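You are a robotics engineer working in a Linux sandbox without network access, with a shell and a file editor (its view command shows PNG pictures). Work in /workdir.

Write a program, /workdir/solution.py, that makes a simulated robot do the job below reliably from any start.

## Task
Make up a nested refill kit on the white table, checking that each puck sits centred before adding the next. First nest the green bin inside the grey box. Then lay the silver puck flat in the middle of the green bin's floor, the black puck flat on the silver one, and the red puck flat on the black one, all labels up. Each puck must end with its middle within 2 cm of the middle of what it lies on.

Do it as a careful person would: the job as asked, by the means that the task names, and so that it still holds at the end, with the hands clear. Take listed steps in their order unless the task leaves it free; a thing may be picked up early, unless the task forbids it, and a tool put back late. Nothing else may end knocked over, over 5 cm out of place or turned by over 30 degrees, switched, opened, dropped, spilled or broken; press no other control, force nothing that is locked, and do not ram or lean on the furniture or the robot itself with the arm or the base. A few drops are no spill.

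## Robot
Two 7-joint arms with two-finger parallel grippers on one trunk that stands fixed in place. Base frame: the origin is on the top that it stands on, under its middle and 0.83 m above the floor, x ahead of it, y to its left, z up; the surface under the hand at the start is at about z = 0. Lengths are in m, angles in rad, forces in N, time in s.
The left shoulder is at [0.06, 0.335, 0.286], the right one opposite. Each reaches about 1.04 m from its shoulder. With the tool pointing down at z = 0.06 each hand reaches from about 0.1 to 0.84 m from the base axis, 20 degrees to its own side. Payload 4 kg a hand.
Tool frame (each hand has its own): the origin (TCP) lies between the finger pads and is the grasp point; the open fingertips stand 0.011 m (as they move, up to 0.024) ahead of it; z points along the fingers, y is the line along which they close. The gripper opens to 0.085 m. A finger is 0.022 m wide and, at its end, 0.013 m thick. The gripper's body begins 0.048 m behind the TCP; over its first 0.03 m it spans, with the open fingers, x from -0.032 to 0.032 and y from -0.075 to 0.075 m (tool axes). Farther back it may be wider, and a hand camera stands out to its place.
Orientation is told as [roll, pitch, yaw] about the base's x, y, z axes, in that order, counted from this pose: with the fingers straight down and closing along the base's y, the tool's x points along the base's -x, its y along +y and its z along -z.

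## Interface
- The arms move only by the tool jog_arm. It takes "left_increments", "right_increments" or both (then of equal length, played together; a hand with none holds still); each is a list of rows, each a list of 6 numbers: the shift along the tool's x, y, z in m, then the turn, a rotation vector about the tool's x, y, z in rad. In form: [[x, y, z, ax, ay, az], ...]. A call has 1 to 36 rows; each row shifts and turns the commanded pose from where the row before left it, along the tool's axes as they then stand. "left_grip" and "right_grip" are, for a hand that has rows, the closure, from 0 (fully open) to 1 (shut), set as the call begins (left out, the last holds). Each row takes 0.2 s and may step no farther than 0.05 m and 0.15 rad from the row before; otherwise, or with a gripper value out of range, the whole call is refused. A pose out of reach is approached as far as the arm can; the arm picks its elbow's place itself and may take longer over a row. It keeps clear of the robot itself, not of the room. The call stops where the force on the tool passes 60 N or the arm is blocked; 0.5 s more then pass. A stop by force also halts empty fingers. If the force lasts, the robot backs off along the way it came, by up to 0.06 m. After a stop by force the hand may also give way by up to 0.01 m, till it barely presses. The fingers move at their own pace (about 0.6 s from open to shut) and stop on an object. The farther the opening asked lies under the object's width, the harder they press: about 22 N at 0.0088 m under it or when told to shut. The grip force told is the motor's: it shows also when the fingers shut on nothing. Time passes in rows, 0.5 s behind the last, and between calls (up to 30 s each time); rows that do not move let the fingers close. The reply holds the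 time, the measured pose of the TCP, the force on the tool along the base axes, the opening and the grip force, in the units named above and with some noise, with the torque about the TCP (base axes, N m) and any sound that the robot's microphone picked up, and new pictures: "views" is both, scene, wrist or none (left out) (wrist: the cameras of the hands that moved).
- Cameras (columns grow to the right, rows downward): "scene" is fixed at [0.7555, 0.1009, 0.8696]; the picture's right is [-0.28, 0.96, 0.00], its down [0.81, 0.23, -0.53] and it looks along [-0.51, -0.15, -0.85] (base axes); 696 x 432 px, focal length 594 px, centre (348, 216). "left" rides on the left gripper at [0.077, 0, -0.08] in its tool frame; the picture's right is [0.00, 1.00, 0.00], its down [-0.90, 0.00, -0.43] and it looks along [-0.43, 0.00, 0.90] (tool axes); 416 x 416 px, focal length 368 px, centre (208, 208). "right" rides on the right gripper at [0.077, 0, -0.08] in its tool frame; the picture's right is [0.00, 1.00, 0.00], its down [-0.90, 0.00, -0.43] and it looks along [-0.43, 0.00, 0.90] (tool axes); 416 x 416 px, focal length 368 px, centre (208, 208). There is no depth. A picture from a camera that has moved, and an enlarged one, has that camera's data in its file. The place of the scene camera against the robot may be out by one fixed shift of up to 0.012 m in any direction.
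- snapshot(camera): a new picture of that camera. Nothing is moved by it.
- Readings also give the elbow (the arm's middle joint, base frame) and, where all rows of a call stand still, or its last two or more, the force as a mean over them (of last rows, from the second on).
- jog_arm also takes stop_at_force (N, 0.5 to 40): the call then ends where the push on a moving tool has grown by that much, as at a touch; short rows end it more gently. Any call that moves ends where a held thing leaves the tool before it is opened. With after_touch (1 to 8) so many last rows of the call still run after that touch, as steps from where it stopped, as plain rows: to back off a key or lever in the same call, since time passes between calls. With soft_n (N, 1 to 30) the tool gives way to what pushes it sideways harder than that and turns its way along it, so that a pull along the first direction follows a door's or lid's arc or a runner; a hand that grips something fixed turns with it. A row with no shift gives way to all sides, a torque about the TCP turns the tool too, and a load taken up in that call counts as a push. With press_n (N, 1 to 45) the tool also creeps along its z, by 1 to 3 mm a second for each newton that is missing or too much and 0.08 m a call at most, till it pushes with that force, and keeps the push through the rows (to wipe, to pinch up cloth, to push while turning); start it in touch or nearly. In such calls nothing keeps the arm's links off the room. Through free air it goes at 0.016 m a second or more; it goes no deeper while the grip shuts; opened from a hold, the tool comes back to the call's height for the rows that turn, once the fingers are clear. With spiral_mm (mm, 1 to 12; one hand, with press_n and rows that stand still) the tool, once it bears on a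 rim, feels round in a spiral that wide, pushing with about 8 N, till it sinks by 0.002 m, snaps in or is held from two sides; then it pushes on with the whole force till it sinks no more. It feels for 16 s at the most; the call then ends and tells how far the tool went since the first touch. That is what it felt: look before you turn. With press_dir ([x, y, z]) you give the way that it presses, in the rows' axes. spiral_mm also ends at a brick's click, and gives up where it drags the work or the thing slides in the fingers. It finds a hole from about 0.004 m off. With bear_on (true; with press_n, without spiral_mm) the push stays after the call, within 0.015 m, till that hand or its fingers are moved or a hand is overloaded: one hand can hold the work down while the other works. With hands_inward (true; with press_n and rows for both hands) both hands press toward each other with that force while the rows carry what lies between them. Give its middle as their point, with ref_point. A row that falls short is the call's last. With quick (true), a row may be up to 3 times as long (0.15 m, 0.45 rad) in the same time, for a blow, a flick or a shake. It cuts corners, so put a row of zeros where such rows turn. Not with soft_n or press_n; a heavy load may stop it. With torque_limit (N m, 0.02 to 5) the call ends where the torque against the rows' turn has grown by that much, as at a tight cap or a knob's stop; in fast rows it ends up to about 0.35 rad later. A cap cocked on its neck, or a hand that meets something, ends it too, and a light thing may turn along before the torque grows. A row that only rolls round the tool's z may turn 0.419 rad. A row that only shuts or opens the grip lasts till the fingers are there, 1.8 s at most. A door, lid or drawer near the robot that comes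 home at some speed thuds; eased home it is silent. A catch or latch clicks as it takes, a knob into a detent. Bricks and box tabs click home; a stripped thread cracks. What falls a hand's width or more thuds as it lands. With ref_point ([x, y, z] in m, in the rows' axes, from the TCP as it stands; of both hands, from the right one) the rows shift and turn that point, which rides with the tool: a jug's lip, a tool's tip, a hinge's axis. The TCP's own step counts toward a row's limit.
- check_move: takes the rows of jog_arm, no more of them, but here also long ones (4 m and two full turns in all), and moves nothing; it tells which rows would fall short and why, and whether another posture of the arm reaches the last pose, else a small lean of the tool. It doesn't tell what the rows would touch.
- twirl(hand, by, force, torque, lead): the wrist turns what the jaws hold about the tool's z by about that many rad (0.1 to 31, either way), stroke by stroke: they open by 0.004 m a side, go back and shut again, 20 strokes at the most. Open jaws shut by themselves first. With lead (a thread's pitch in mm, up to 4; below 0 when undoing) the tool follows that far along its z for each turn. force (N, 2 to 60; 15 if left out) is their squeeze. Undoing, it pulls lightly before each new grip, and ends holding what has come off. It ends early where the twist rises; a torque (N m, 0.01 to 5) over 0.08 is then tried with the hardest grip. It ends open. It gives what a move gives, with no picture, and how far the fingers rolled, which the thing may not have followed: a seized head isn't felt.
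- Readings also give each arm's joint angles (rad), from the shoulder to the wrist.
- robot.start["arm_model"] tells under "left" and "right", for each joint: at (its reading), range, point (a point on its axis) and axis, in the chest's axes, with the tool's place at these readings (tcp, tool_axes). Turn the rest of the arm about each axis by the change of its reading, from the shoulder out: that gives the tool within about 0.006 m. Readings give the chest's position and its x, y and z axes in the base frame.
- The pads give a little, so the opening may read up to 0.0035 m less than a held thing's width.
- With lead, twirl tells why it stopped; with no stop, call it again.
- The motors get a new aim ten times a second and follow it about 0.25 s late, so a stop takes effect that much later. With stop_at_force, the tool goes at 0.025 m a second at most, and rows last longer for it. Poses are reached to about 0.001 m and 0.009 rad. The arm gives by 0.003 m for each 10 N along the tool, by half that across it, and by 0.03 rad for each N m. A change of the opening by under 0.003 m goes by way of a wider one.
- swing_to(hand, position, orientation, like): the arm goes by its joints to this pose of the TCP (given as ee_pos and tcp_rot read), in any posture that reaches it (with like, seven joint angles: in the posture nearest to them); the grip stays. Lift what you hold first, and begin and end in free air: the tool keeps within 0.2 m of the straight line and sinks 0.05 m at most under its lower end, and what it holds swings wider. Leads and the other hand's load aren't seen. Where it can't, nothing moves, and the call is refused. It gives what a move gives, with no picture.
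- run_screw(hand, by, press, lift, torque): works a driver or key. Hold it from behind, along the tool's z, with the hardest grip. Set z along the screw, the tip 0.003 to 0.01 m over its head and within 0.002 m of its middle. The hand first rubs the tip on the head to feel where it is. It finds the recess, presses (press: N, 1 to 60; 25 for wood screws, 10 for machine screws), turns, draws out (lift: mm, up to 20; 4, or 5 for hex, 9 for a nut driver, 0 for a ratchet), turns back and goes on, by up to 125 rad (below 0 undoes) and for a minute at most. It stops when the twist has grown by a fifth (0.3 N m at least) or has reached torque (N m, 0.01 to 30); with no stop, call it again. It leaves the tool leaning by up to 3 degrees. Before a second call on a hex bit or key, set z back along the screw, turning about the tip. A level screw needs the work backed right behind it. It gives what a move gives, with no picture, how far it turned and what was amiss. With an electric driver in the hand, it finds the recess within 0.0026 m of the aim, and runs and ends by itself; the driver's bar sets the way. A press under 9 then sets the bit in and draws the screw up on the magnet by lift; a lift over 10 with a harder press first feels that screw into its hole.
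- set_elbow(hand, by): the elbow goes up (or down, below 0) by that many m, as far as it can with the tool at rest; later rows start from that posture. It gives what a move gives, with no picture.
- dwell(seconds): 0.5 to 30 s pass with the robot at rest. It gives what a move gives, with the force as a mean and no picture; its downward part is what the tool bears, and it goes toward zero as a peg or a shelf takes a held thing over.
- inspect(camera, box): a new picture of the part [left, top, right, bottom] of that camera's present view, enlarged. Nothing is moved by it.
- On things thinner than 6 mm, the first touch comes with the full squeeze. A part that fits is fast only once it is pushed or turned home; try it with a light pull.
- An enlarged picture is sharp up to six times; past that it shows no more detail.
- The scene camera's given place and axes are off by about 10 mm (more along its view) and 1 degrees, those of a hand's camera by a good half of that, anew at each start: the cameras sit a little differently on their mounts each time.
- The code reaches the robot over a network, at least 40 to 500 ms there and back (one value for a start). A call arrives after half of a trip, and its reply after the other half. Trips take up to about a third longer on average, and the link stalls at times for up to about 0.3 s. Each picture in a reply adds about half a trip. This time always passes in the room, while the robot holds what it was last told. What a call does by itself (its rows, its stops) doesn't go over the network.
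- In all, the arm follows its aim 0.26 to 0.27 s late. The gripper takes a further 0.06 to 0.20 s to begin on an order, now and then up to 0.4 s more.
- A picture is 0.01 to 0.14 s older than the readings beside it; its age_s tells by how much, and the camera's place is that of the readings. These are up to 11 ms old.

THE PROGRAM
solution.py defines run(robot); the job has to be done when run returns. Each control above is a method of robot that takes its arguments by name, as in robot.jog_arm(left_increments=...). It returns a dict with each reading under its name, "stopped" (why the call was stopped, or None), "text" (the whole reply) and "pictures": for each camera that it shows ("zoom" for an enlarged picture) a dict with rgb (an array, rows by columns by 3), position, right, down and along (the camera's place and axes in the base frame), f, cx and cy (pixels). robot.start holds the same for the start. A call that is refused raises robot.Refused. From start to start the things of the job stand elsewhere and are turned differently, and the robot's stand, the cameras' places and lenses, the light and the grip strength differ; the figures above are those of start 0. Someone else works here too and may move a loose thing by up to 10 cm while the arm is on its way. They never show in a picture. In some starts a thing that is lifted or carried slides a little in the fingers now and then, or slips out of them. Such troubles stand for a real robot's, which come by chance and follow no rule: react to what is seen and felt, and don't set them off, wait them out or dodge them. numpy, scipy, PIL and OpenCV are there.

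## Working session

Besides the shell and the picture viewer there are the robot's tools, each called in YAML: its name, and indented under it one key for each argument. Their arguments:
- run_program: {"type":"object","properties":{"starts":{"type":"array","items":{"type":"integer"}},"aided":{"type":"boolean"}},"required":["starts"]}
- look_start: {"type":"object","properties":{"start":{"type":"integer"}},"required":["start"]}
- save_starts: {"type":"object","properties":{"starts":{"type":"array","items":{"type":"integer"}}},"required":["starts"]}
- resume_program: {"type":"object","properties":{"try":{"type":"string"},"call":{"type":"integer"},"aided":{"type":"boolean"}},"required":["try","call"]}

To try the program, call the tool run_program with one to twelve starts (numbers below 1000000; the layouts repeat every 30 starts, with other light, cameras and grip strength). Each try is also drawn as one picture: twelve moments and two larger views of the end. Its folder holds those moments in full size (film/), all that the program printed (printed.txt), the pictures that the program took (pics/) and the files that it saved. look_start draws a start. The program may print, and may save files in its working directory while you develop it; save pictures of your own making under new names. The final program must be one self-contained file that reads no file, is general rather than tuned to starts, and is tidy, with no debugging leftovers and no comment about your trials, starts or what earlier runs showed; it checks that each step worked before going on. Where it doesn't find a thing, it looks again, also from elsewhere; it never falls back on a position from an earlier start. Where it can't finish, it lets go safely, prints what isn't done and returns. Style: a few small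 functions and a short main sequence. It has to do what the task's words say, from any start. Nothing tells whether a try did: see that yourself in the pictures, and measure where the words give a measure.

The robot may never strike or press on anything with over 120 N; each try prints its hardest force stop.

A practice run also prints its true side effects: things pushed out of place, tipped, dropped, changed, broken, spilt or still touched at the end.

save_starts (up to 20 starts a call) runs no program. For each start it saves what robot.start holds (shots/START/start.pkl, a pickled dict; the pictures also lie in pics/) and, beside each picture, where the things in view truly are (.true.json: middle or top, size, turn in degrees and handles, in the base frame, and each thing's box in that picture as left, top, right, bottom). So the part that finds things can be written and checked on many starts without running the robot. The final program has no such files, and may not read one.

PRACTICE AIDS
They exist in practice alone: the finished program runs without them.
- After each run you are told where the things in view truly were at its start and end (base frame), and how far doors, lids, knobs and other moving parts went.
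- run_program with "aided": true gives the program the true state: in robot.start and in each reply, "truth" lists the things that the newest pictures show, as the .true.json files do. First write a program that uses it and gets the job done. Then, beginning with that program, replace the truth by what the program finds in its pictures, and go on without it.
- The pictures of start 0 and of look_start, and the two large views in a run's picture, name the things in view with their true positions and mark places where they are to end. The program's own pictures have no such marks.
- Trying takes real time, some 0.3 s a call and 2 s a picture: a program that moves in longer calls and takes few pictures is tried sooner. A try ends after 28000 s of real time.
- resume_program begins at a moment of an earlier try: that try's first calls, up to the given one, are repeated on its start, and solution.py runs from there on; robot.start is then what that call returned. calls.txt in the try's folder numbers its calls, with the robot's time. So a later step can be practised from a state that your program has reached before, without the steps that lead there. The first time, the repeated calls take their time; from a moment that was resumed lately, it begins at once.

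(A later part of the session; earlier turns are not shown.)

run_program:
  starts: [120,121,122,123,124,125,126,127,128,129,130,131]
  aided: true

```text
start 120: the program ran to its end; ended at 467 s after 191 calls; force stops 0; side effects: none; picture: runs/012_start120/film.png
truly, at the start (base frame, m): parts bin middle [0.309, 0.269, 0.036], turned -94.0 degrees; spare box top [0.211, 0.036, 0.004], turned -111.0 degrees; puck middle [0.543, -0.114, 0.01], turned 23.0 degrees; puck middle [0.131, -0.155, 0.01], turned -118.0 degrees; puck middle [0.307, -0.393, 0.01], turned 77.0 degrees; clipboard middle [0.56, 0.183, 0.009], turned 0.0 degrees; cross screwdriver middle [0.46, -0.167, 0.015], turned -84.0 degrees; ring binder middle [0.5, 0.45, 0.159], turned -90.0 degrees; parts box middle [0.211, 0.036, 0.03], turned -111.0 degrees; hex key set middle [0.5, -0.45, 0.014], turned -100.0 degrees
truly, at the end (base frame, m): parts bin middle [0.208, 0.038, 0.04], turned 159.0 degrees; spare box top [0.211, 0.036, 0.004], turned -111.0 degrees; puck middle [0.216, 0.035, 0.017], turned 8.0 degrees; first green parts bin top [0.209, 0.038, 0.007], turned 159.0 degrees; puck middle [0.216, 0.037, 0.036], turned -25.0 degrees; puck middle [0.214, 0.038, 0.054], turned 119.0 degrees; spray bottle trigger middle [0.42, -0.633, 0.225], turned to -0.0 degrees (shut 0.0, open 20.0); ring binder middle [0.5, 0.45, 0.159], turned -90.0 degrees
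truly, parts that move: spray bottle trigger turns from 0 (shut) to 20 (open) degrees: -0 at the start, -0 to -0 on the way, -0 at the end
Trouble: stopped in row 7 (right hand): the held thing left the tool; 
Trouble: stopped in row 14 (right hand): the held thing left the tool;

start 121: the program ran to its end; ended at 289 s after 111 calls; force stops 0; side effects: none; picture: runs/012_start121/film.png
truly, at the start (base frame, m): parts bin middle [0.286, 0.316, 0.036], turned 31.0 degrees; spare box top [0.213, -0.001, 0.004], turned 163.0 degrees; puck middle [0.375, -0.238, 0.01], turned -23.0 degrees; puck middle [-0.001, -0.11, 0.01], turned 177.0 degrees; puck middle [0.308, -0.264, 0.01], turned 179.0 degrees; ring binder middle [0.55, 0.4, 0.159], turned -90.0 degrees; cross screwdriver middle [0.445, -0.25, 0.015], turned -84.0 degrees; clipboard middle [0.545, 0.1, 0.009], turned 0.0 degrees; parts box middle [0.213, -0.001, 0.03], turned 163.0 degrees
truly, at the end (base frame, m): parts bin middle [0.216, -0.003, 0.04], turned -107.0 degrees; puck middle [0.22, 0.006, 0.017], turned -34.0 degrees; puck middle [0.221, 0.005, 0.036], turned 115.0 degrees; puck middle [0.222, 0.004, 0.054], turned 131.0 degrees
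Trouble: the black is not in the fingers

start 122: the program ran to its end; ended at 209 s after 86 calls; force stops 0; side effects: none; picture: runs/012_start122/film.png
truly, at the start (base frame, m): parts bin middle [0.302, 0.422, 0.036], turned -178.0 degrees; spare box top [0.224, -0.111, 0.004], turned 80.0 degrees; puck middle [0.443, -0.068, 0.01], turned -18.0 degrees; first green parts bin top [0.303, 0.422, 0.003], turned -178.0 degrees; puck middle [0.153, 0.016, 0.01], turned 72.0 degrees; puck middle [0.302, -0.266, 0.01], turned 125.0 degrees; ring binder middle [0.55, 0.5, 0.159], turned -90.0 degrees; clipboard middle [0.61, 0.149, 0.009], turned 0.0 degrees; parts box middle [0.224, -0.111, 0.03], turned 80.0 degrees; cross screwdriver middle [0.51, -0.201, 0.015], turned -84.0 degrees
truly, at the end (base frame, m): parts bin middle [0.223, -0.11, 0.04], turned -11.0 degrees; puck middle [0.211, -0.114, 0.017], turned 55.0 degrees; first green parts bin top [0.222, -0.11, 0.007], turned -11.0 degrees; puck middle [0.212, -0.115, 0.036], turned 97.0 degrees; puck middle [0.211, -0.114, 0.054], turned 150.0 degrees; spray bottle trigger middle [0.47, -0.583, 0.225], turned to -0.0 degrees (shut 0.0, open 20.0)
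truly, parts that move: spray bottle trigger turns from 0 (shut) to 20 (open) degrees: -0 at the start, -0 to -0 on the way, -0 at the end

start 123: the program ran to its end; ended at 202 s after 86 calls; force stops 0; side effects: none; picture: runs/012_start123/film.png
truly, at the start (base frame, m): parts bin middle [0.38, 0.382, 0.036], turned -6.0 degrees; spare box top [0.268, 0.126, 0.004], turned -72.0 degrees; puck middle [0.261, -0.024, 0.01], turned 15.0 degrees; puck middle [0.119, -0.042, 0.01], turned 127.0 degrees; puck middle [0.147, -0.205, 0.01], turned 165.0 degrees; parts box middle [0.268, 0.126, 0.03], turned -72.0 degrees; cross screwdriver middle [0.51, -0.076, 0.015], turned -84.0 degrees; ring binder middle [0.55, 0.5, 0.159], turned -90.0 degrees
truly, at the end (base frame, m): parts bin middle [0.267, 0.128, 0.04], turned 17.0 degrees; spare box top [0.268, 0.126, 0.004], turned -72.0 degrees; puck middle [0.257, 0.124, 0.017], turned 4.0 degrees; first green parts bin top [0.266, 0.128, 0.007], turned 17.0 degrees; puck middle [0.255, 0.124, 0.036], turned 112.0 degrees; puck middle [0.253, 0.122, 0.054], turned 48.0 degrees; spray bottle trigger middle [0.47, -0.583, 0.225], turned to -0.0 degrees (shut 0.0, open 20.0)
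truly, parts that move: spray bottle trigger turns from 0 (shut) to 20 (open) degrees: -0 at the start, -0 to -0 on the way, -0 at the end

start 124: the program ran to its end; ended at 389 s after 159 calls; force stops 0; side effects: none; picture: runs/012_start124/film.png
truly, at the start (base frame, m): parts bin middle [0.307, 0.276, 0.036], turned 59.0 degrees; spare box top [0.182, 0.089, 0.004], turned -99.0 degrees; puck middle [0.341, -0.134, 0.01], turned -4.0 degrees; first green parts bin top [0.306, 0.276, 0.003], turned 59.0 degrees; puck middle [0.119, -0.055, 0.01], turned 139.0 degrees; puck middle [0.289, -0.303, 0.01], turned 63.0 degrees; cross screwdriver middle [0.46, -0.135, 0.015], turned -84.0 degrees; parts box middle [0.182, 0.089, 0.03], turned -99.0 degrees; ring binder middle [0.5, 0.45, 0.159], turned -90.0 degrees; clipboard middle [0.56, 0.215, 0.009], turned 0.0 degrees
truly, at the end (base frame, m): parts bin middle [0.183, 0.089, 0.04], turned -10.0 degrees; puck middle [0.172, 0.086, 0.017], turned 2.0 degrees; puck middle [0.17, 0.085, 0.036], turned 107.0 degrees; puck middle [0.17, 0.087, 0.054], turned -119.0 degrees; spray bottle trigger middle [0.42, -0.633, 0.225], turned to -0.0 degrees (shut 0.0, open 20.0); ring binder middle [0.5, 0.45, 0.159], turned -90.0 degrees
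truly, parts that move: spray bottle trigger turns from 0 (shut) to 20 (open) degrees: -0 at the start, -0 to -0 on the way, -0 at the end
Trouble: stopped in row 19 (left hand): the held thing left the tool; 
Trouble: stopped in row 7 (left hand): the held thing left the tool; t
Trouble: stopped in row 7 (left hand): the held thing left the tool; t
Trouble: the red is not in the fingers

start 125: the program ran to its end; ended at 210 s after 85 calls; force stops 0; side effects: none; picture: runs/012_start125/film.png
truly, at the start (base frame, m): parts bin middle [0.232, 0.393, 0.036], turned -74.0 degrees; spare box top [0.223, -0.015, 0.004], turned -84.0 degrees; puck middle [0.378, -0.062, 0.01], turned -171.0 degrees; first green parts bin top [0.231, 0.394, 0.003], turned -74.0 degrees; puck middle [0.074, -0.112, 0.01], turned 45.0 degrees; puck middle [0.204, -0.233, 0.01], turned -2.0 degrees; ring binder middle [0.55, 0.4, 0.159], turned -90.0 degrees; cross screwdriver middle [0.51, -0.303, 0.015], turned -84.0 degrees; parts box middle [0.223, -0.015, 0.03], turned -84.0 degrees; clipboard middle [0.61, 0.047, 0.009], turned 0.0 degrees
truly, at the end (base frame, m): parts bin middle [0.224, -0.016, 0.04], turned 6.0 degrees; puck middle [0.215, -0.019, 0.017], turned -79.0 degrees; puck middle [0.217, -0.02, 0.036], turned 50.0 degrees; puck middle [0.216, -0.018, 0.054], turned 9.0 degrees

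start 126: the program ran to its end; ended at 209 s after 87 calls; force stops 0; side effects: none; picture: runs/012_start126/film.png
truly, at the start (base frame, m): parts bin middle [0.237, 0.277, 0.036], turned 116.0 degrees; spare box top [0.284, 0.009, 0.004], turned -4.0 degrees; puck middle [0.446, -0.106, 0.01], turned -146.0 degrees; first green parts bin top [0.238, 0.277, 0.003], turned 116.0 degrees; puck middle [0.119, -0.066, 0.01], turned 3.0 degrees; puck middle [0.41, -0.202, 0.01], turned -123.0 degrees; ring binder middle [0.55, 0.45, 0.159], turned -90.0 degrees; parts box middle [0.284, 0.009, 0.03], turned -4.0 degrees; clipboard middle [0.61, 0.092, 0.009], turned 0.0 degrees; cross screwdriver middle [0.51, -0.258, 0.015], turned -84.0 degrees
truly, at the end (base frame, m): parts bin middle [0.276, 0.009, 0.04], turned 85.0 degrees; spare box top [0.284, 0.009, 0.004], turned -4.0 degrees; puck middle [0.275, 0.0, 0.017], turned -98.0 degrees; first green parts bin top [0.276, 0.008, 0.007], turned 85.0 degrees; puck middle [0.273, -0.001, 0.036], turned 17.0 degrees; puck middle [0.274, 0.0, 0.054], turned -60.0 degrees
truly, parts that move: spray bottle trigger turns from 0 (shut) to 20 (open) degrees: -0 at the start, -0 to -0 on the way, -0 at the end

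start 127: the program ran to its end; ended at 234 s after 98 calls; force stops 0; side effects: none; picture: runs/012_start127/film.png
truly, at the start (base frame, m): parts bin middle [0.248, 0.129, 0.036], turned 114.0 degrees; spare box top [0.332, -0.074, 0.004], turned -92.0 degrees; puck middle [0.331, -0.267, 0.01], turned 18.0 degrees; first green parts bin top [0.248, 0.128, 0.003], turned 114.0 degrees; puck middle [0.105, -0.044, 0.01], turned -34.0 degrees; puck middle [0.271, -0.292, 0.01], turned -98.0 degrees; spray bottle trigger middle [0.42, -0.633, 0.225], turned to -0.0 degrees (shut 0.0, open 20.0); hex key set middle [0.5, -0.45, 0.014], turned -100.0 degrees; spray bottle middle [0.42, -0.67, 0.135], turned -90.0 degrees; cross screwdriver middle [0.46, -0.273, 0.015], turned -84.0 degrees; parts box middle [0.332, -0.074, 0.03], turned -92.0 degrees; clipboard middle [0.56, 0.077, 0.009], turned 0.0 degrees; ring binder middle [0.5, 0.45, 0.159], turned -90.0 degrees
truly, at the end (base frame, m): parts bin middle [0.331, -0.07, 0.04], turned -2.0 degrees; spare box top [0.332, -0.074, 0.004], turned -92.0 degrees; puck middle [0.322, -0.068, 0.017], turned 87.0 degrees; first green parts bin top [0.33, -0.07, 0.007], turned -2.0 degrees; puck middle [0.322, -0.069, 0.036], turned -83.0 degrees; puck middle [0.323, -0.07, 0.054], turned -52.0 degrees; spray bottle trigger middle [0.42, -0.633, 0.225], turned to -0.0 degrees (shut 0.0, open 20.0); ring binder middle [0.5, 0.45, 0.159], turned -90.0 degrees
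truly, parts that move: spray bottle trigger turns from 0 (shut) to 20 (open) degrees: -0 at the start, -0 to -0 on the way, -0 at the end
Trouble: the black is not clear for the fingers

start 128: the program ran to its end; ended at 226 s after 86 calls; force stops 0; side effects: none; picture: runs/012_start128/film.png
truly, at the start (base frame, m): parts bin middle [0.187, 0.314, 0.036], turned -93.0 degrees; spare box top [0.218, 0.019, 0.004], turned -23.0 degrees; puck middle [0.209, -0.239, 0.01], turned 91.0 degrees; first green parts bin top [0.187, 0.315, 0.003], turned -93.0 degrees; puck middle [0.093, -0.173, 0.01], turned 127.0 degrees; puck middle [0.188, -0.308, 0.01], turned -6.0 degrees; cross screwdriver middle [0.362, -0.15, 0.015], turned -84.0 degrees; hex key set middle [0.55, -0.4, 0.014], turned -100.0 degrees; clipboard middle [0.462, 0.2, 0.009], turned 0.0 degrees; parts box middle [0.218, 0.019, 0.03], turned -23.0 degrees
truly, at the end (base frame, m): parts bin middle [0.215, 0.023, 0.04], turned -112.0 degrees; spare box top [0.218, 0.019, 0.004], turned -23.0 degrees; puck middle [0.219, 0.03, 0.017], turned 35.0 degrees; first green parts bin top [0.215, 0.024, 0.007], turned -112.0 degrees; puck middle [0.222, 0.03, 0.036], turned 115.0 degrees; puck middle [0.223, 0.029, 0.054], turned -76.0 degrees; spray bottle trigger middle [0.47, -0.583, 0.225], turned to -0.0 degrees (shut 0.0, open 20.0)
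truly, parts that move: spray bottle trigger turns from 0 (shut) to 20 (open) degrees: -0 at the start, -0 to -0 on the way, -0 at the end

start 129: the program ran to its end; ended at 212 s after 90 calls; force stops 0; side effects: none; picture: runs/012_start129/film.png
truly, at the start (base frame, m): parts bin middle [0.258, 0.294, 0.036], turned 9.0 degrees; spare box top [0.343, 0.113, 0.004], turned -78.0 degrees; puck middle [0.428, -0.155, 0.01], turned -161.0 degrees; first green parts bin top [0.257, 0.294, 0.003], turned 9.0 degrees; puck middle [0.13, -0.026, 0.01], turned 129.0 degrees; puck middle [0.201, -0.337, 0.01], turned 103.0 degrees; cross screwdriver middle [0.51, -0.152, 0.015], turned -84.0 degrees; parts box middle [0.343, 0.113, 0.03], turned -78.0 degrees; ring binder middle [0.55, 0.4, 0.159], turned -90.0 degrees
truly, at the end (base frame, m): parts bin middle [0.343, 0.117, 0.04], turned 12.0 degrees; spare box top [0.343, 0.113, 0.004], turned -78.0 degrees; puck middle [0.335, 0.116, 0.017], turned -173.0 degrees; first green parts bin top [0.342, 0.117, 0.007], turned 12.0 degrees; puck middle [0.332, 0.116, 0.036], turned 80.0 degrees; puck middle [0.333, 0.116, 0.054], turned 7.0 degrees

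start 130: the program ran to its end; ended at 196 s after 86 calls; force stops 0; side effects: none; picture: runs/012_start130/film.png
truly, at the start (base frame, m): parts bin middle [0.103, 0.176, 0.036], turned -18.0 degrees; spare box top [0.383, -0.014, 0.004], turned -9.0 degrees; puck middle [0.591, -0.119, 0.01], turned 38.0 degrees; puck middle [0.142, 0.017, 0.01], turned 111.0 degrees; puck middle [0.374, -0.404, 0.01], turned -121.0 degrees; cross screwdriver middle [0.51, -0.214, 0.015], turned -84.0 degrees; parts box middle [0.383, -0.014, 0.03], turned -9.0 degrees; ring binder middle [0.55, 0.4, 0.159], turned -90.0 degrees
truly, at the end (base frame, m): parts bin middle [0.379, -0.016, 0.04], turned -99.0 degrees; first green parts bin top [0.379, -0.016, 0.007], turned -99.0 degrees; puck middle [0.38, -0.008, 0.036], turned 83.0 degrees; puck middle [0.38, -0.01, 0.054], turned -113.0 degrees

start 131: the program ran to its end; ended at 254 s after 111 calls; force stops 0; side effects: none; picture: runs/012_start131/film.png
truly, at the start (base frame, m): parts bin middle [0.282, 0.713, 0.036], turned 3.0 degrees; spare box top [0.229, 0.521, 0.004], turned -72.0 degrees; puck middle [0.49, 0.319, 0.01], turned 70.0 degrees; first green parts bin top [0.281, 0.713, 0.003], turned 3.0 degrees; puck middle [0.027, 0.445, 0.01], turned -125.0 degrees; puck middle [0.043, 0.224, 0.01], turned 153.0 degrees; hex key set middle [0.55, 0.0, 0.014], turned -100.0 degrees; spray bottle middle [0.47, -0.22, 0.135], turned -90.0 degrees; cross screwdriver middle [0.412, 0.25, 0.015], turned -84.0 degrees; sponge middle [0.28, -0.23, 0.016]; parts box middle [0.229, 0.521, 0.03], turned -72.0 degrees
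truly, at the end (base frame, m): parts bin middle [0.234, 0.523, 0.04], turned 18.0 degrees; spare box top [0.229, 0.521, 0.004], turned -72.0 degrees; puck middle [0.226, 0.517, 0.017], turned 157.0 degrees; first green parts bin top [0.233, 0.522, 0.007], turned 18.0 degrees; puck middle [0.226, 0.517, 0.036], turned -99.0 degrees; puck middle [0.226, 0.516, 0.054], turned -15.0 degrees; parts box middle [0.229, 0.521, 0.03], turned -72.0 degrees; spray bottle middle [0.47, -0.22, 0.135], turned -90.0 degrees; sponge middle [0.28, -0.23, 0.016]
truly, parts that move: spray bottle trigger turns from 0 (shut) to 20 (open) degrees: -0 at the start, -0 to -0 on the way, -0 at the end
Trouble: stopped in row 7 (left hand): the held thing left the tool; t
```

```bash
cd /workdir && grep -E "BAD|MISS|GHOST|Trouble|NOT" runs/012_*/log.txt | cut -c10-170; tail -qn4 runs/012_start130/log.txt
```

```text
start120/log.txt:  v2 z0.51 binder m9.2 at [0.503 0.452 0.   ] up1 GHOST
start120/log.txt:  v9 z0.30 box m1.7 at [0.216 0.043 0.   ] up1 err [5. 7. 0.] tilt None BAD
start120/log.txt:Trouble: stopped in row 7 (right hand): the held thing left the tool; the commanded pose is now the measured one
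start120/log.txt:Trouble: stopped in row 14 (right hand): the held thing left the tool; the commanded pose is now the measured one
start121/log.txt:  v2 z0.51 binder m12.2 at [0.549 0.404 0.   ] up1 GHOST
start121/log.txt:Trouble: the black is not in the fingers
start122/log.txt:  v2 z0.52 binder m4.6 at [0.545 0.504 0.   ] up1 GHOST
start122/log.txt:  v4 z0.52 binder m3.0 at [0.547 0.502 0.   ] up1 GHOST
start123/log.txt:  v2 z0.52 binder m3.8 at [0.556 0.509 0.   ] up1 GHOST
start123/log.txt:  v4 z0.52 binder m3.1 at [0.543 0.495 0.   ] up1 GHOST
start124/log.txt:  v2 z0.50 binder m7.1 at [0.499 0.457 0.   ] up1 GHOST
start124/log.txt:  v4 z0.50 binder m1.9 at [0.495 0.423 0.   ] up1 err [ -5. -27.   0.] tilt None BAD
start124/log.txt:Trouble: stopped in row 19 (left hand): the held thing left the tool; the commanded pose is now the measured one
start124/log.txt:Trouble: stopped in row 7 (left hand): the held thing left the tool; the commanded pose is now the measured one
start124/log.txt:Trouble: stopped in row 7 (left hand): the held thing left the tool; the commanded pose is now the measured one
start124/log.txt:Trouble: the red is not in the fingers
start126/log.txt:  v2 z0.52 binder m6.6 at [0.547 0.459 0.   ] up1 GHOST
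start127/log.txt:  v2 z0.52 binder m9.6 at [0.498 0.453 0.   ] up1 GHOST
start127/log.txt:  v5 z0.33 bin m0.3 at [0.264 0.14  0.   ] up1 err [16. 11.  0.] tilt 0 MISS
start127/log.txt:  v9 z0.29 box m1.7 at [ 0.331 -0.066  0.   ] up1 err [-1.  8.  0.] tilt None BAD
start127/log.txt:Trouble: the black is not clear for the fingers
start128/log.txt:  v2 z0.51 binder m5.3 at [0.547 0.503 0.   ] up1 GHOST
start130/log.txt:  v2 z0.50 binder m11.1 at [0.552 0.409 0.   ] up1 GHOST
start131/log.txt:Trouble: stopped in row 7 (left hand): the held thing left the tool; the commanded pose is now the measured one
The silver sits on the bin, 9 mm off its middle.
The black sits on the silver, 0 mm off its middle.
The red sits on the black, 1 mm off its middle.
T 196.0
```

```bash
cd /workdir && cut -c1-260 dev/mock_b.txt | grep -E "FAIL|CRASH|\['|\(-" ; wc -l dev/mock_?.txt
```

```text
   30 dev/mock_a.txt
   60 dev/mock_b.txt
    0 dev/mock_c.txt
   90 total
```

```bash
cd /workdir && for s in 120 124; do echo == $s; grep -vE "z0.5[0-9] (binder|box|bin) " runs/012_start$s/log.txt | cut -c1-120; done
```

```text
== 120
  v0 z0.52 silver m1.5 at [ 0.542 -0.113  0.01 ] up1 err [-1.  1.  0.] tilt 0
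  v0 z0.52 black m2.1 at [ 0.129 -0.154  0.01 ] up1 err [-2.  1.  0.] tilt 0
  v0 z0.52 red m1.8 at [ 0.307 -0.393  0.01 ] up1 err [-0.  0.  0.] tilt 0
  v1 z0.51 red m2.6 at [ 0.306 -0.392  0.01 ] up1 err [-1.  1.  0.] tilt 0
  v5 z0.34 box m3.1 at [0.211 0.037 0.   ] up1 err [-0.  1.  0.] tilt None
  v5 z0.34 bin m1.7 at [0.306 0.272 0.   ] up1 err [-3.  3.  0.] tilt 0
plan bin right cost 0.7 w 0.04 pitch 0 to [0.156 0.059 0.076] t=49.4 call 15
  v6 z0.29 bin m4.3 at [0.308 0.27  0.   ] up1 err [-1.  1.  0.] tilt 0
  v7 z0.23 bin m3.8 at [0.307 0.27  0.   ] up1 err [-2.  1.  0.] tilt 0
  v8 z0.16 bin m2.2 at [0.306 0.269 0.   ] up1 err [-3.  0.  0.] tilt 0
  v9 z0.30 box m1.7 at [0.216 0.043 0.   ] up1 err [5. 7. 0.] tilt None BAD
release bin [  0.   2. -17.] 0.0127
  v10 z0.29 bin m4.0 at [0.211 0.033 0.004] up1 err [-1. -3.  0.] tilt 0
  v11 z0.33 box m3.4 at [0.212 0.035 0.   ] up1 err [ 1. -1.  0.] tilt None
  v11 z0.33 bin m3.9 at [0.21  0.032 0.004] up1 err [-2. -4.  0.] tilt 0
plan silver right cost 5.1 w 0.066 pitch 0 to [0.219 0.028 0.033] t=88.8 call 33
  v12 z0.23 silver m2.2 at [ 0.544 -0.115  0.01 ] up1 err [ 1. -1.  0.] tilt 0
  v13 z0.23 silver m2.1 at [ 0.544 -0.114  0.01 ] up1 err [ 1. -0.  0.] tilt 0
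  v14 z0.18 silver m2.0 at [ 0.543 -0.115  0.01 ] up1 err [ 0. -1.  0.] tilt 0
Trouble: stopped in row 7 (right hand): the held thing left the tool; the commanded pose is now the measured one
  v15 z0.33 silver m2.2 at [ 0.545 -0.113  0.01 ] up1 err [ 1. -0.  0.] tilt 0
plan silver right cost 5.1 w 0.066 pitch 0 to [0.219 0.028 0.033] t=120.5 call 49
  v16 z0.23 silver m2.0 at [ 0.544 -0.114  0.01 ] up1 err [ 0. -1.  0.] tilt 0
  v17 z0.18 silver m1.9 at [ 0.545 -0.113  0.01 ] up1 err [ 1. -0.  0.] tilt 0
  v18 z0.23 bin m3.4 at [0.211 0.036 0.004] up1 err [-1.  0.  0.] tilt 0
  v19 z0.19 bin m2.6 at [0.21  0.031 0.004] up1 err [-2. -5.  0.] tilt 0
release silver [-1. -2. -0.] 0.0377
  v20 z0.24 silver m2.5 at [0.216 0.035 0.017] up1 err [0. 0. 0.] tilt 0
plan black left cost 6.0 w 0.066 pitch -8 to [0.217 0.033 0.053] t=167.7 call 67
  v21 z0.21 black m2.7 at [ 0.131 -0.155  0.01 ] up1 err [ 0. -0.  0.] tilt 0
  v22 z0.16 black m2.7 at [ 0.131 -0.155  0.01 ] up1 err [-0. -0.  0.] tilt 0
  v23 z0.21 bin m3.8 at [0.208 0.038 0.004] up1 err [-0.  0.  0.] tilt 0
  v23 z0.21 silver m2.5 at [0.215 0.036 0.017] up1 err [-1.  1.  0.] tilt 0
  v24 z0.19 bin m3.5 at [0.208 0.038 0.004] up1 err [-0. -0.  0.] tilt 0
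release black [-0. -1. -3.] 0.0374
  v25 z0.21 black m2.8 at [0.216 0.037 0.036] up1 err [-0.  1.  0.] tilt 0
plan red right cost 1.8 w 0.066 pitch 8 to [0.218 0.038 0.072] t=217.1 call 85
  v26 z0.24 red m2.7 at [ 0.307 -0.393  0.01 ] up1 err [0. 0. 0.] tilt 0
  v27 z0.19 red m2.7 at [ 0.307 -0.393  0.01 ] up1 err [-0.  0.  0.] tilt 0
Trouble: stopped in row 14 (right hand): the held thing left the tool; the commanded pose is now the measured one
  v28 z0.34 red m0.0
  v29 z0.52 red m1.0 at [ 0.345 -0.151  0.019] up0 err [0. 3. 0.] tilt 90
plan red right cost 0.3 w 0.066 pitch 0 to [ 0.54  -0.25   0.036] t=252.9 call 103
  v30 z0.23 red m1.7 at [ 0.344 -0.154  0.019] up0 err [-1.  0.  0.] tilt 90
  v31 z0.19 red m1.7 at [ 0.344 -0.154  0.019] up0 err [-1.  0.  0.] tilt 90
release red [ 0.  0. -2.] 0.0187
  v32 z0.24 red m1.7 at [ 0.541 -0.189  0.019] up0 err [1. 0. 0.] tilt 90
plan red left cost 3.6 w 0.066 pitch 50 to [ 0.349 -0.285  0.028] t=292.3 call 120
  v33 z0.26 red m1.7 at [ 0.538 -0.19   0.019] up0 err [-2. -1.  0.] tilt 90
  v34 z0.21 red m1.7 at [ 0.539 -0.19   0.019] up0 err [-1. -1.  0.] tilt 90
release red [-6.  2. -4.] 0.0
  v35 z0.16 red m1.0 at [ 0.556 -0.059  0.01 ] up-1 err [-0. -1.  0.] tilt 180
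plan red right cost 2.7 w 0.066 pitch 50 to [ 0.555 -0.134  0.034] t=355.9 call 142
  v36 z0.26 red m1.7 at [ 0.557 -0.058  0.01 ] up-1 err [1. 0. 0.] tilt 180
  v37 z0.21 red m1.7 at [ 0.557 -0.058  0.01 ] up-1 err [1. 0. 0.] tilt 180
release red [-2. -1. -1.] 0.0376
  v38 z0.17 red m1.6 at [ 0.557 -0.21   0.019] up0 err [-0.  2. -0.] tilt 90
plan red right cost 2.6 w 0.066 pitch 50 to [ 0.541 -0.298  0.028] t=388.2 call 158
  v39 z0.26 red m1.7 at [ 0.558 -0.211  0.019] up0 err [ 1.  1. -0.] tilt 90
  v40 z0.21 red m1.7 at [ 0.558 -0.211  0.019] up0 err [ 1.  1. -0.] tilt 90
release red [2. 3. 0.] 0.038
  v41 z0.17 red m2.1 at [ 0.543 -0.31   0.01 ] up1 err [0. 1. 0.] tilt 0
plan red right cost 1.4 w 0.066 pitch -8 to [0.217 0.039 0.072] t=422.3 call 173
  v42 z0.22 red m2.8 at [ 0.544 -0.31   0.01 ] up1 err [1. 1. 0.] tilt 0
  v43 z0.17 red m2.8 at [ 0.544 -0.311  0.01 ] up1 err [1. 0. 0.] tilt 0
  v44 z0.22 bin m2.9 at [0.207 0.033 0.004] up1 err [-1. -5.  0.] tilt 0
  v44 z0.22 black m2.8 at [0.217 0.037 0.036] up1 err [1. 1. 0.] tilt 0
  v45 z0.22 bin m2.9 at [0.206 0.034 0.004] up1 err [-2. -4.  0.] tilt 0
release red [ 1. -3. -4.] 0.0372
  v46 z0.22 red m2.7 at [0.215 0.038 0.055] up1 err [1. 0. 0.] tilt 0
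The bin sits on the box, 6 mm off its middle.
The silver sits on the bin, 9 mm off its middle.
The black sits on the silver, 2 mm off its middle.
The red sits on the black, 3 mm off its middle.
T 466.7
== 124
  v0 z0.52 black m2.0 at [ 0.116 -0.053  0.01 ] up1 err [-3.  2.  0.] tilt 0
  v0 z0.52 red m2.0 at [ 0.285 -0.302  0.01 ] up1 err [-4.  1.  0.] tilt 0
  v1 z0.52 red m2.7 at [ 0.288 -0.3    0.01 ] up1 err [-1.  3.  0.] tilt 0
  v5 z0.32 box m3.3 at [0.181 0.089 0.   ] up1 err [-1. -0.  0.] tilt None
  v5 z0.32 bin m4.2 at [0.305 0.275 0.   ] up1 err [-2. -1.  0.] tilt 0
plan bin left cost 1.1 w 0.04 pitch -8 to [0.239 0.078 0.076] t=48.5 call 15
  v6 z0.27 bin m4.4 at [0.307 0.275 0.   ] up1 err [ 0. -1.  0.] tilt 0
  v7 z0.21 bin m3.9 at [0.308 0.275 0.   ] up1 err [ 1. -1.  0.] tilt 0
  v8 z0.14 bin m2.2 at [0.308 0.276 0.   ] up1 err [ 1. -0.  0.] tilt 0
  v9 z0.27 box m1.9 at [0.18  0.091 0.   ] up1 err [-2.  2.  0.] tilt None
release bin [-2. -1. -9.] 0.0125
  v10 z0.27 bin m4.1 at [0.182 0.089 0.004] up1 err [-1. -0.  0.] tilt 0
  v11 z0.32 box m2.7 at [0.181 0.088 0.   ] up1 err [-1. -1.  0.] tilt None
  v11 z0.32 bin m4.0 at [0.183 0.087 0.004] up1 err [-0. -2.  0.] tilt 0
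  v12 z0.50 silver m0.0
  v13 z0.52 silver m1.3 at [ 0.337 -0.133  0.01 ] up1 err [-4.  1.  0.] tilt 0
plan silver right cost 5.4 w 0.066 pitch 0 to [0.174 0.089 0.033] t=120.3 call 42
  v14 z0.24 silver m2.1 at [ 0.34  -0.133  0.01 ] up1 err [-1.  1.  0.] tilt 0
  v15 z0.24 silver m1.9 at [ 0.341 -0.133  0.01 ] up1 err [0. 1. 0.] tilt 0
  v16 z0.18 silver m1.6 at [ 0.341 -0.133  0.01 ] up1 err [0. 1. 0.] tilt 0
  v17 z0.24 bin m3.0 at [0.184 0.087 0.004] up1 err [ 1. -2.  0.] tilt 0
  v18 z0.19 bin m2.7 at [0.181 0.085 0.004] up1 err [-2. -4.  0.] tilt 0
release silver [-1. -3.  1.] 0.0376
  v19 z0.24 silver m2.1 at [0.172 0.087 0.016] up1 err [-0.  1. -0.] tilt 0
plan black left cost 6.0 w 0.066 pitch -16 to [0.17  0.083 0.054] t=174.3 call 61
  v20 z0.20 black m2.7 at [ 0.118 -0.056  0.01 ] up1 err [-1. -1.  0.] tilt 0
  v21 z0.15 black m2.6 at [ 0.119 -0.056  0.01 ] up1 err [-0. -1.  0.] tilt 0
  v22 z0.20 bin m4.2 at [0.182 0.088 0.004] up1 err [-1. -1.  0.] tilt 0
  v22 z0.20 silver m2.6 at [0.171 0.085 0.016] up1 err [-1. -1.  0.] tilt 0
  v23 z0.18 bin m3.8 at [0.182 0.088 0.004] up1 err [-1. -1.  0.] tilt 0
release black [-1.  1. -4.] 0.0372
  v24 z0.20 black m2.7 at [0.168 0.085 0.036] up1 err [-2.  0.  0.] tilt 0
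plan red left cost 1.9 w 0.066 pitch -16 to [0.167 0.081 0.073] t=210.7 call 78
  v25 z0.20 red m2.7 at [ 0.29  -0.303  0.01 ] up1 err [ 1. -0.  0.] tilt 0
  v26 z0.15 red m2.7 at [ 0.29  -0.303  0.01 ] up1 err [1. 0. 0.] tilt 0
Trouble: stopped in row 19 (left hand): the held thing left the tool; the commanded pose is now the measured one
  v27 z0.34 red m0.0
  v28 z0.52 red m2.0 at [ 0.225 -0.103  0.01 ] up1 err [-3.  3.  0.] tilt 0
plan red left cost 1.7 w 0.066 pitch -8 to [0.168 0.083 0.072] t=267.0 call 99
  v29 z0.21 red m2.7 at [ 0.226 -0.106  0.01 ] up1 err [-2. -0.  0.] tilt 0
  v30 z0.16 red m2.7 at [ 0.227 -0.107  0.01 ] up1 err [-1. -1.  0.] tilt 0
Trouble: stopped in row 7 (left hand): the held thing left the tool; the commanded pose is now the measured one
  v31 z0.32 red m2.7 at [ 0.225 -0.11   0.01 ] up1 err [-2. -0.  0.] tilt 0
plan red left cost 1.4 w 0.066 pitch -8 to [0.168 0.083 0.072] t=295.1 call 114
  v32 z0.21 red m2.7 at [ 0.226 -0.111  0.01 ] up1 err [-1. -1.  0.] tilt 0
  v33 z0.16 red m2.7 at [ 0.226 -0.111  0.01 ] up1 err [-1. -1.  0.] tilt 0
Trouble: stopped in row 7 (left hand): the held thing left the tool; the commanded pose is now the measured one
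  v34 z0.32 red m2.7 at [ 0.22 -0.11  0.01] up1 err [-1. -1.  0.] tilt 0
plan red left cost 1.4 w 0.066 pitch -8 to [0.168 0.083 0.072] t=321.1 call 128
  v35 z0.21 red m2.7 at [ 0.221 -0.11   0.01 ] up1 err [-0. -1.  0.] tilt 0
  v36 z0.16 red m2.7 at [ 0.221 -0.11   0.01 ] up1 err [-0. -1.  0.] tilt 0
Trouble: the red is not in the fingers
  v37 z0.32 red m2.0 at [ 0.163 -0.067  0.01 ] up1 err [-0. -2.  0.] tilt 0
plan red left cost 1.4 w 0.066 pitch -8 to [0.168 0.083 0.072] t=345.1 call 141
  v38 z0.21 red m2.7 at [ 0.162 -0.066  0.01 ] up1 err [-1. -1.  0.] tilt 0
  v39 z0.16 red m2.7 at [ 0.163 -0.066  0.01 ] up1 err [-0. -1.  0.] tilt 0
  v40 z0.21 bin m3.8 at [0.182 0.087 0.004] up1 err [-1. -2.  0.] tilt 0
  v40 z0.21 black m2.8 at [0.169 0.085 0.035] up1 err [-1. -0. -0.] tilt 0
  v41 z0.20 bin m3.7 at [0.182 0.088 0.004] up1 err [-1. -1.  0.] tilt 0
release red [-1. -0.  2.] 0.0375
  v42 z0.21 red m2.8 at [0.169 0.086 0.054] up1 err [-1. -1.  0.] tilt 0
The bin sits on the box, 1 mm off its middle.
The silver sits on the bin, 12 mm off its middle.
The black sits on the silver, 1 mm off its middle.
The red sits on the black, 2 mm off its middle.
T 389.0
```

```bash
cd /workdir && for s in 121 127; do echo == $s; grep -vE "z0.5[0-9] (binder|box) " runs/012_start$s/log.txt | cut -c1-120 | tail -n +5 | head -40; done
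```

```text
== 121
  v2 z0.51 bin m3.6 at [0.284 0.318 0.   ] up1 err [-2.  2.  0.] tilt 0
  v3 z0.51 bin m4.4 at [0.284 0.316 0.   ] up1 err [-2.  0.  0.] tilt 0
  v4 z0.51 bin m1.6 at [0.283 0.314 0.   ] up1 err [-3. -2.  0.] tilt 0
  v5 z0.33 box m3.2 at [ 0.214 -0.001  0.   ] up1 err [1. 0. 0.] tilt None
  v5 z0.33 bin m0.0
plan bin right cost 1.6 w 0.04 pitch 0 to [0.166 0.01  0.088] t=48.5 call 15
  v6 z0.29 bin m4.3 at [0.285 0.317 0.   ] up1 err [-1.  1.  0.] tilt 0
  v7 z0.24 bin m4.1 at [0.286 0.316 0.   ] up1 err [-0.  0.  0.] tilt 0
  v8 z0.17 bin m2.6 at [0.285 0.316 0.   ] up1 err [-1. -0.  0.] tilt 0
  v9 z0.29 box m1.2 at [0.215 0.001 0.   ] up1 err [2. 2. 0.] tilt None
release bin [ 2.  1. -1.] 0.0029
  v10 z0.29 bin m3.4 at [0.218 0.003 0.004] up1 err [2. 1. 0.] tilt 0
  v11 z0.33 box m2.5 at [0.215 0.002 0.   ] up1 err [2. 3. 0.] tilt None
  v11 z0.33 bin m3.1 at [0.216 0.003 0.004] up1 err [-0.  1.  0.] tilt 0
plan silver right cost 5.4 w 0.066 pitch 0 to [0.218 0.012 0.033] t=90.5 call 34
  v12 z0.23 silver m1.8 at [ 0.375 -0.239  0.01 ] up1 err [ 0. -1.  0.] tilt 0
  v13 z0.22 silver m1.7 at [ 0.375 -0.238  0.01 ] up1 err [-0. -0.  0.] tilt 0
  v14 z0.17 silver m2.3 at [ 0.375 -0.238  0.01 ] up1 err [-0.  0.  0.] tilt 0
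  v15 z0.22 bin m3.4 at [0.216 0.001 0.004] up1 err [ 0. -1.  0.] tilt 0
  v16 z0.18 bin m2.9 at [0.217 0.002 0.004] up1 err [ 1. -0.  0.] tilt 0
release silver [-1.  1. -0.] 0.0379
  v17 z0.22 silver m2.1 at [0.219 0.006 0.016] up1 err [-1. -0.  0.] tilt 0
  v18 z0.51 black m0.0
  v19 z0.51 black m1.9 at [-0.001 -0.11   0.01 ] up1 err [-0.  0.  0.] tilt 0
plan black left cost 6.8 w 0.066 pitch -8 to [0.218 0.007 0.053] t=176.0 call 62
  v20 z0.22 black m2.8 at [-0.002 -0.111  0.01 ] up1 err [-1. -1.  0.] tilt 0
  v21 z0.22 black m2.8 at [-0.001 -0.112  0.01 ] up1 err [ 0. -2.  0.] tilt 0
  v22 z0.16 black m2.7 at [-0.001 -0.111  0.01 ] up1 err [ 0. -1.  0.] tilt 0
Trouble: the black is not in the fingers
  v23 z0.33 black m2.0 at [ 0.025 -0.193  0.01 ] up1 err [ 1. -2.  0.] tilt 0
plan black left cost 6.0 w 0.066 pitch -8 to [0.221 0.006 0.053] t=207.2 call 77
  v24 z0.22 black m2.7 at [ 0.026 -0.19   0.01 ] up1 err [2. 1. 0.] tilt 0
  v25 z0.16 black m2.7 at [ 0.025 -0.19   0.01 ] up1 err [1. 1. 0.] tilt 0
  v26 z0.21 bin m3.6 at [ 0.218 -0.003  0.004] up1 err [ 2. -0.  0.] tilt 0
  v26 z0.21 silver m1.9 at [0.221 0.005 0.016] up1 err [ 1. -1.  0.] tilt 0
  v27 z0.19 bin m3.2 at [ 0.218 -0.004  0.004] up1 err [ 2. -1.  0.] tilt 0
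release black [ 1. -0. -2.] 0.0382
  v28 z0.22 black m2.8 at [0.223 0.005 0.036] up1 err [ 2. -0.  0.] tilt 0
plan red left cost 1.6 w 0.066 pitch -16 to [0.227 0.005 0.073] t=241.0 call 93
  v29 z0.20 red m2.8 at [ 0.31  -0.264  0.01 ] up1 err [ 2. -0.  0.] tilt 0
== 127
  v1 z0.50 red m2.7 at [ 0.273 -0.291  0.01 ] up1 err [2. 1. 0.] tilt 0
  v2 z0.52 bin m3.5 at [0.247 0.126 0.   ] up1 err [-1. -3.  0.] tilt 0
  v3 z0.52 bin m2.0 at [0.249 0.124 0.   ] up1 err [ 1. -5.  0.] tilt 0
  v5 z0.33 box m2.9 at [ 0.33  -0.072  0.   ] up1 err [-2.  2.  0.] tilt None
  v5 z0.33 bin m0.3 at [0.264 0.14  0.   ] up1 err [16. 11.  0.] tilt 0 MISS
plan bin right cost 0.6 w 0.04 pitch 0 to [ 0.389 -0.074  0.076] t=56.0 call 14
  v6 z0.29 bin m4.3 at [0.247 0.129 0.   ] up1 err [-1.  0.  0.] tilt 0
  v7 z0.22 bin m3.8 at [0.247 0.128 0.   ] up1 err [-1. -1.  0.] tilt 0
  v8 z0.15 bin m2.3 at [0.246 0.128 0.   ] up1 err [-2. -1.  0.] tilt 0
  v9 z0.29 box m1.7 at [ 0.331 -0.066  0.   ] up1 err [-1.  8.  0.] tilt None BAD
release bin [ 1.  0. -2.] 0.0125
  v10 z0.29 bin m4.3 at [ 0.331 -0.072  0.004] up1 err [ 0. -2.  0.] tilt 0
  v11 z0.33 box m2.7 at [ 0.331 -0.069  0.   ] up1 err [-1.  5.  0.] tilt None
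  v11 z0.33 bin m3.8 at [ 0.332 -0.074  0.004] up1 err [ 1. -4.  0.] tilt 0
plan silver right cost 5.4 w 0.066 pitch -8 to [ 0.323 -0.071  0.034] t=94.0 call 33
  v12 z0.22 silver m2.0 at [ 0.331 -0.268  0.01 ] up1 err [ 0. -1.  0.] tilt 0
  v13 z0.21 silver m2.1 at [ 0.332 -0.268  0.01 ] up1 err [ 1. -1.  0.] tilt 0
  v14 z0.16 silver m2.2 at [ 0.331 -0.267  0.01 ] up1 err [-0. -0.  0.] tilt 0
  v15 z0.21 bin m3.1 at [ 0.332 -0.071  0.004] up1 err [ 1. -1.  0.] tilt 0
  v16 z0.17 bin m2.4 at [ 0.331 -0.072  0.004] up1 err [ 0. -2.  0.] tilt 0
release silver [ 1. -1. -1.] 0.0377
  v17 z0.22 silver m2.6 at [ 0.322 -0.068  0.016] up1 err [0. 0. 0.] tilt 0
plan black left cost 6.3 w 0.066 pitch -24 to [ 0.32  -0.074  0.055] t=142.0 call 54
  v18 z0.20 black m2.7 at [ 0.107 -0.044  0.01 ] up1 err [ 2. -0.  0.] tilt 0
  v19 z0.15 black m2.6 at [ 0.106 -0.044  0.01 ] up1 err [ 1. -0.  0.] tilt 0
Trouble: the black is not clear for the fingers
  v20 z0.34 black m2.1 at [ 0.061 -0.088  0.01 ] up1 err [ 2. -1.  0.] tilt 0
plan black left cost 5.5 w 0.066 pitch -16 to [ 0.321 -0.072  0.054] t=162.6 call 64
  v21 z0.21 black m2.8 at [ 0.061 -0.087  0.01 ] up1 err [ 2. -0.  0.] tilt 0
  v22 z0.16 black m2.7 at [ 0.06  -0.088  0.01 ] up1 err [ 1. -1.  0.] tilt 0
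  v23 z0.21 bin m4.1 at [ 0.331 -0.072  0.004] up1 err [ 0. -2.  0.] tilt 0
  v23 z0.21 silver m2.5 at [ 0.323 -0.069  0.016] up1 err [ 1. -1. -0.] tilt 0
  v24 z0.19 bin m3.8 at [ 0.332 -0.072  0.004] up1 err [ 1. -2.  0.] tilt 0
release black [-1.  1. -2.] 0.0379
  v25 z0.22 black m2.8 at [ 0.322 -0.07   0.035] up1 err [ 0. -1. -0.] tilt 0
plan red left cost 1.8 w 0.066 pitch 16 to [ 0.321 -0.066  0.073] t=192.4 call 79
  v26 z0.26 red m2.8 at [ 0.272 -0.293  0.01 ] up1 err [ 1. -1.  0.] tilt 0
  v27 z0.21 red m2.7 at [ 0.271 -0.293  0.01 ] up1 err [-0. -1.  0.] tilt 0
  v28 z0.26 bin m2.6 at [ 0.333 -0.073  0.004] up1 err [ 2. -3.  0.] tilt 0
  v28 z0.26 black m1.1 at [ 0.323 -0.07   0.035] up1 err [ 1. -1. -0.] tilt 0
```

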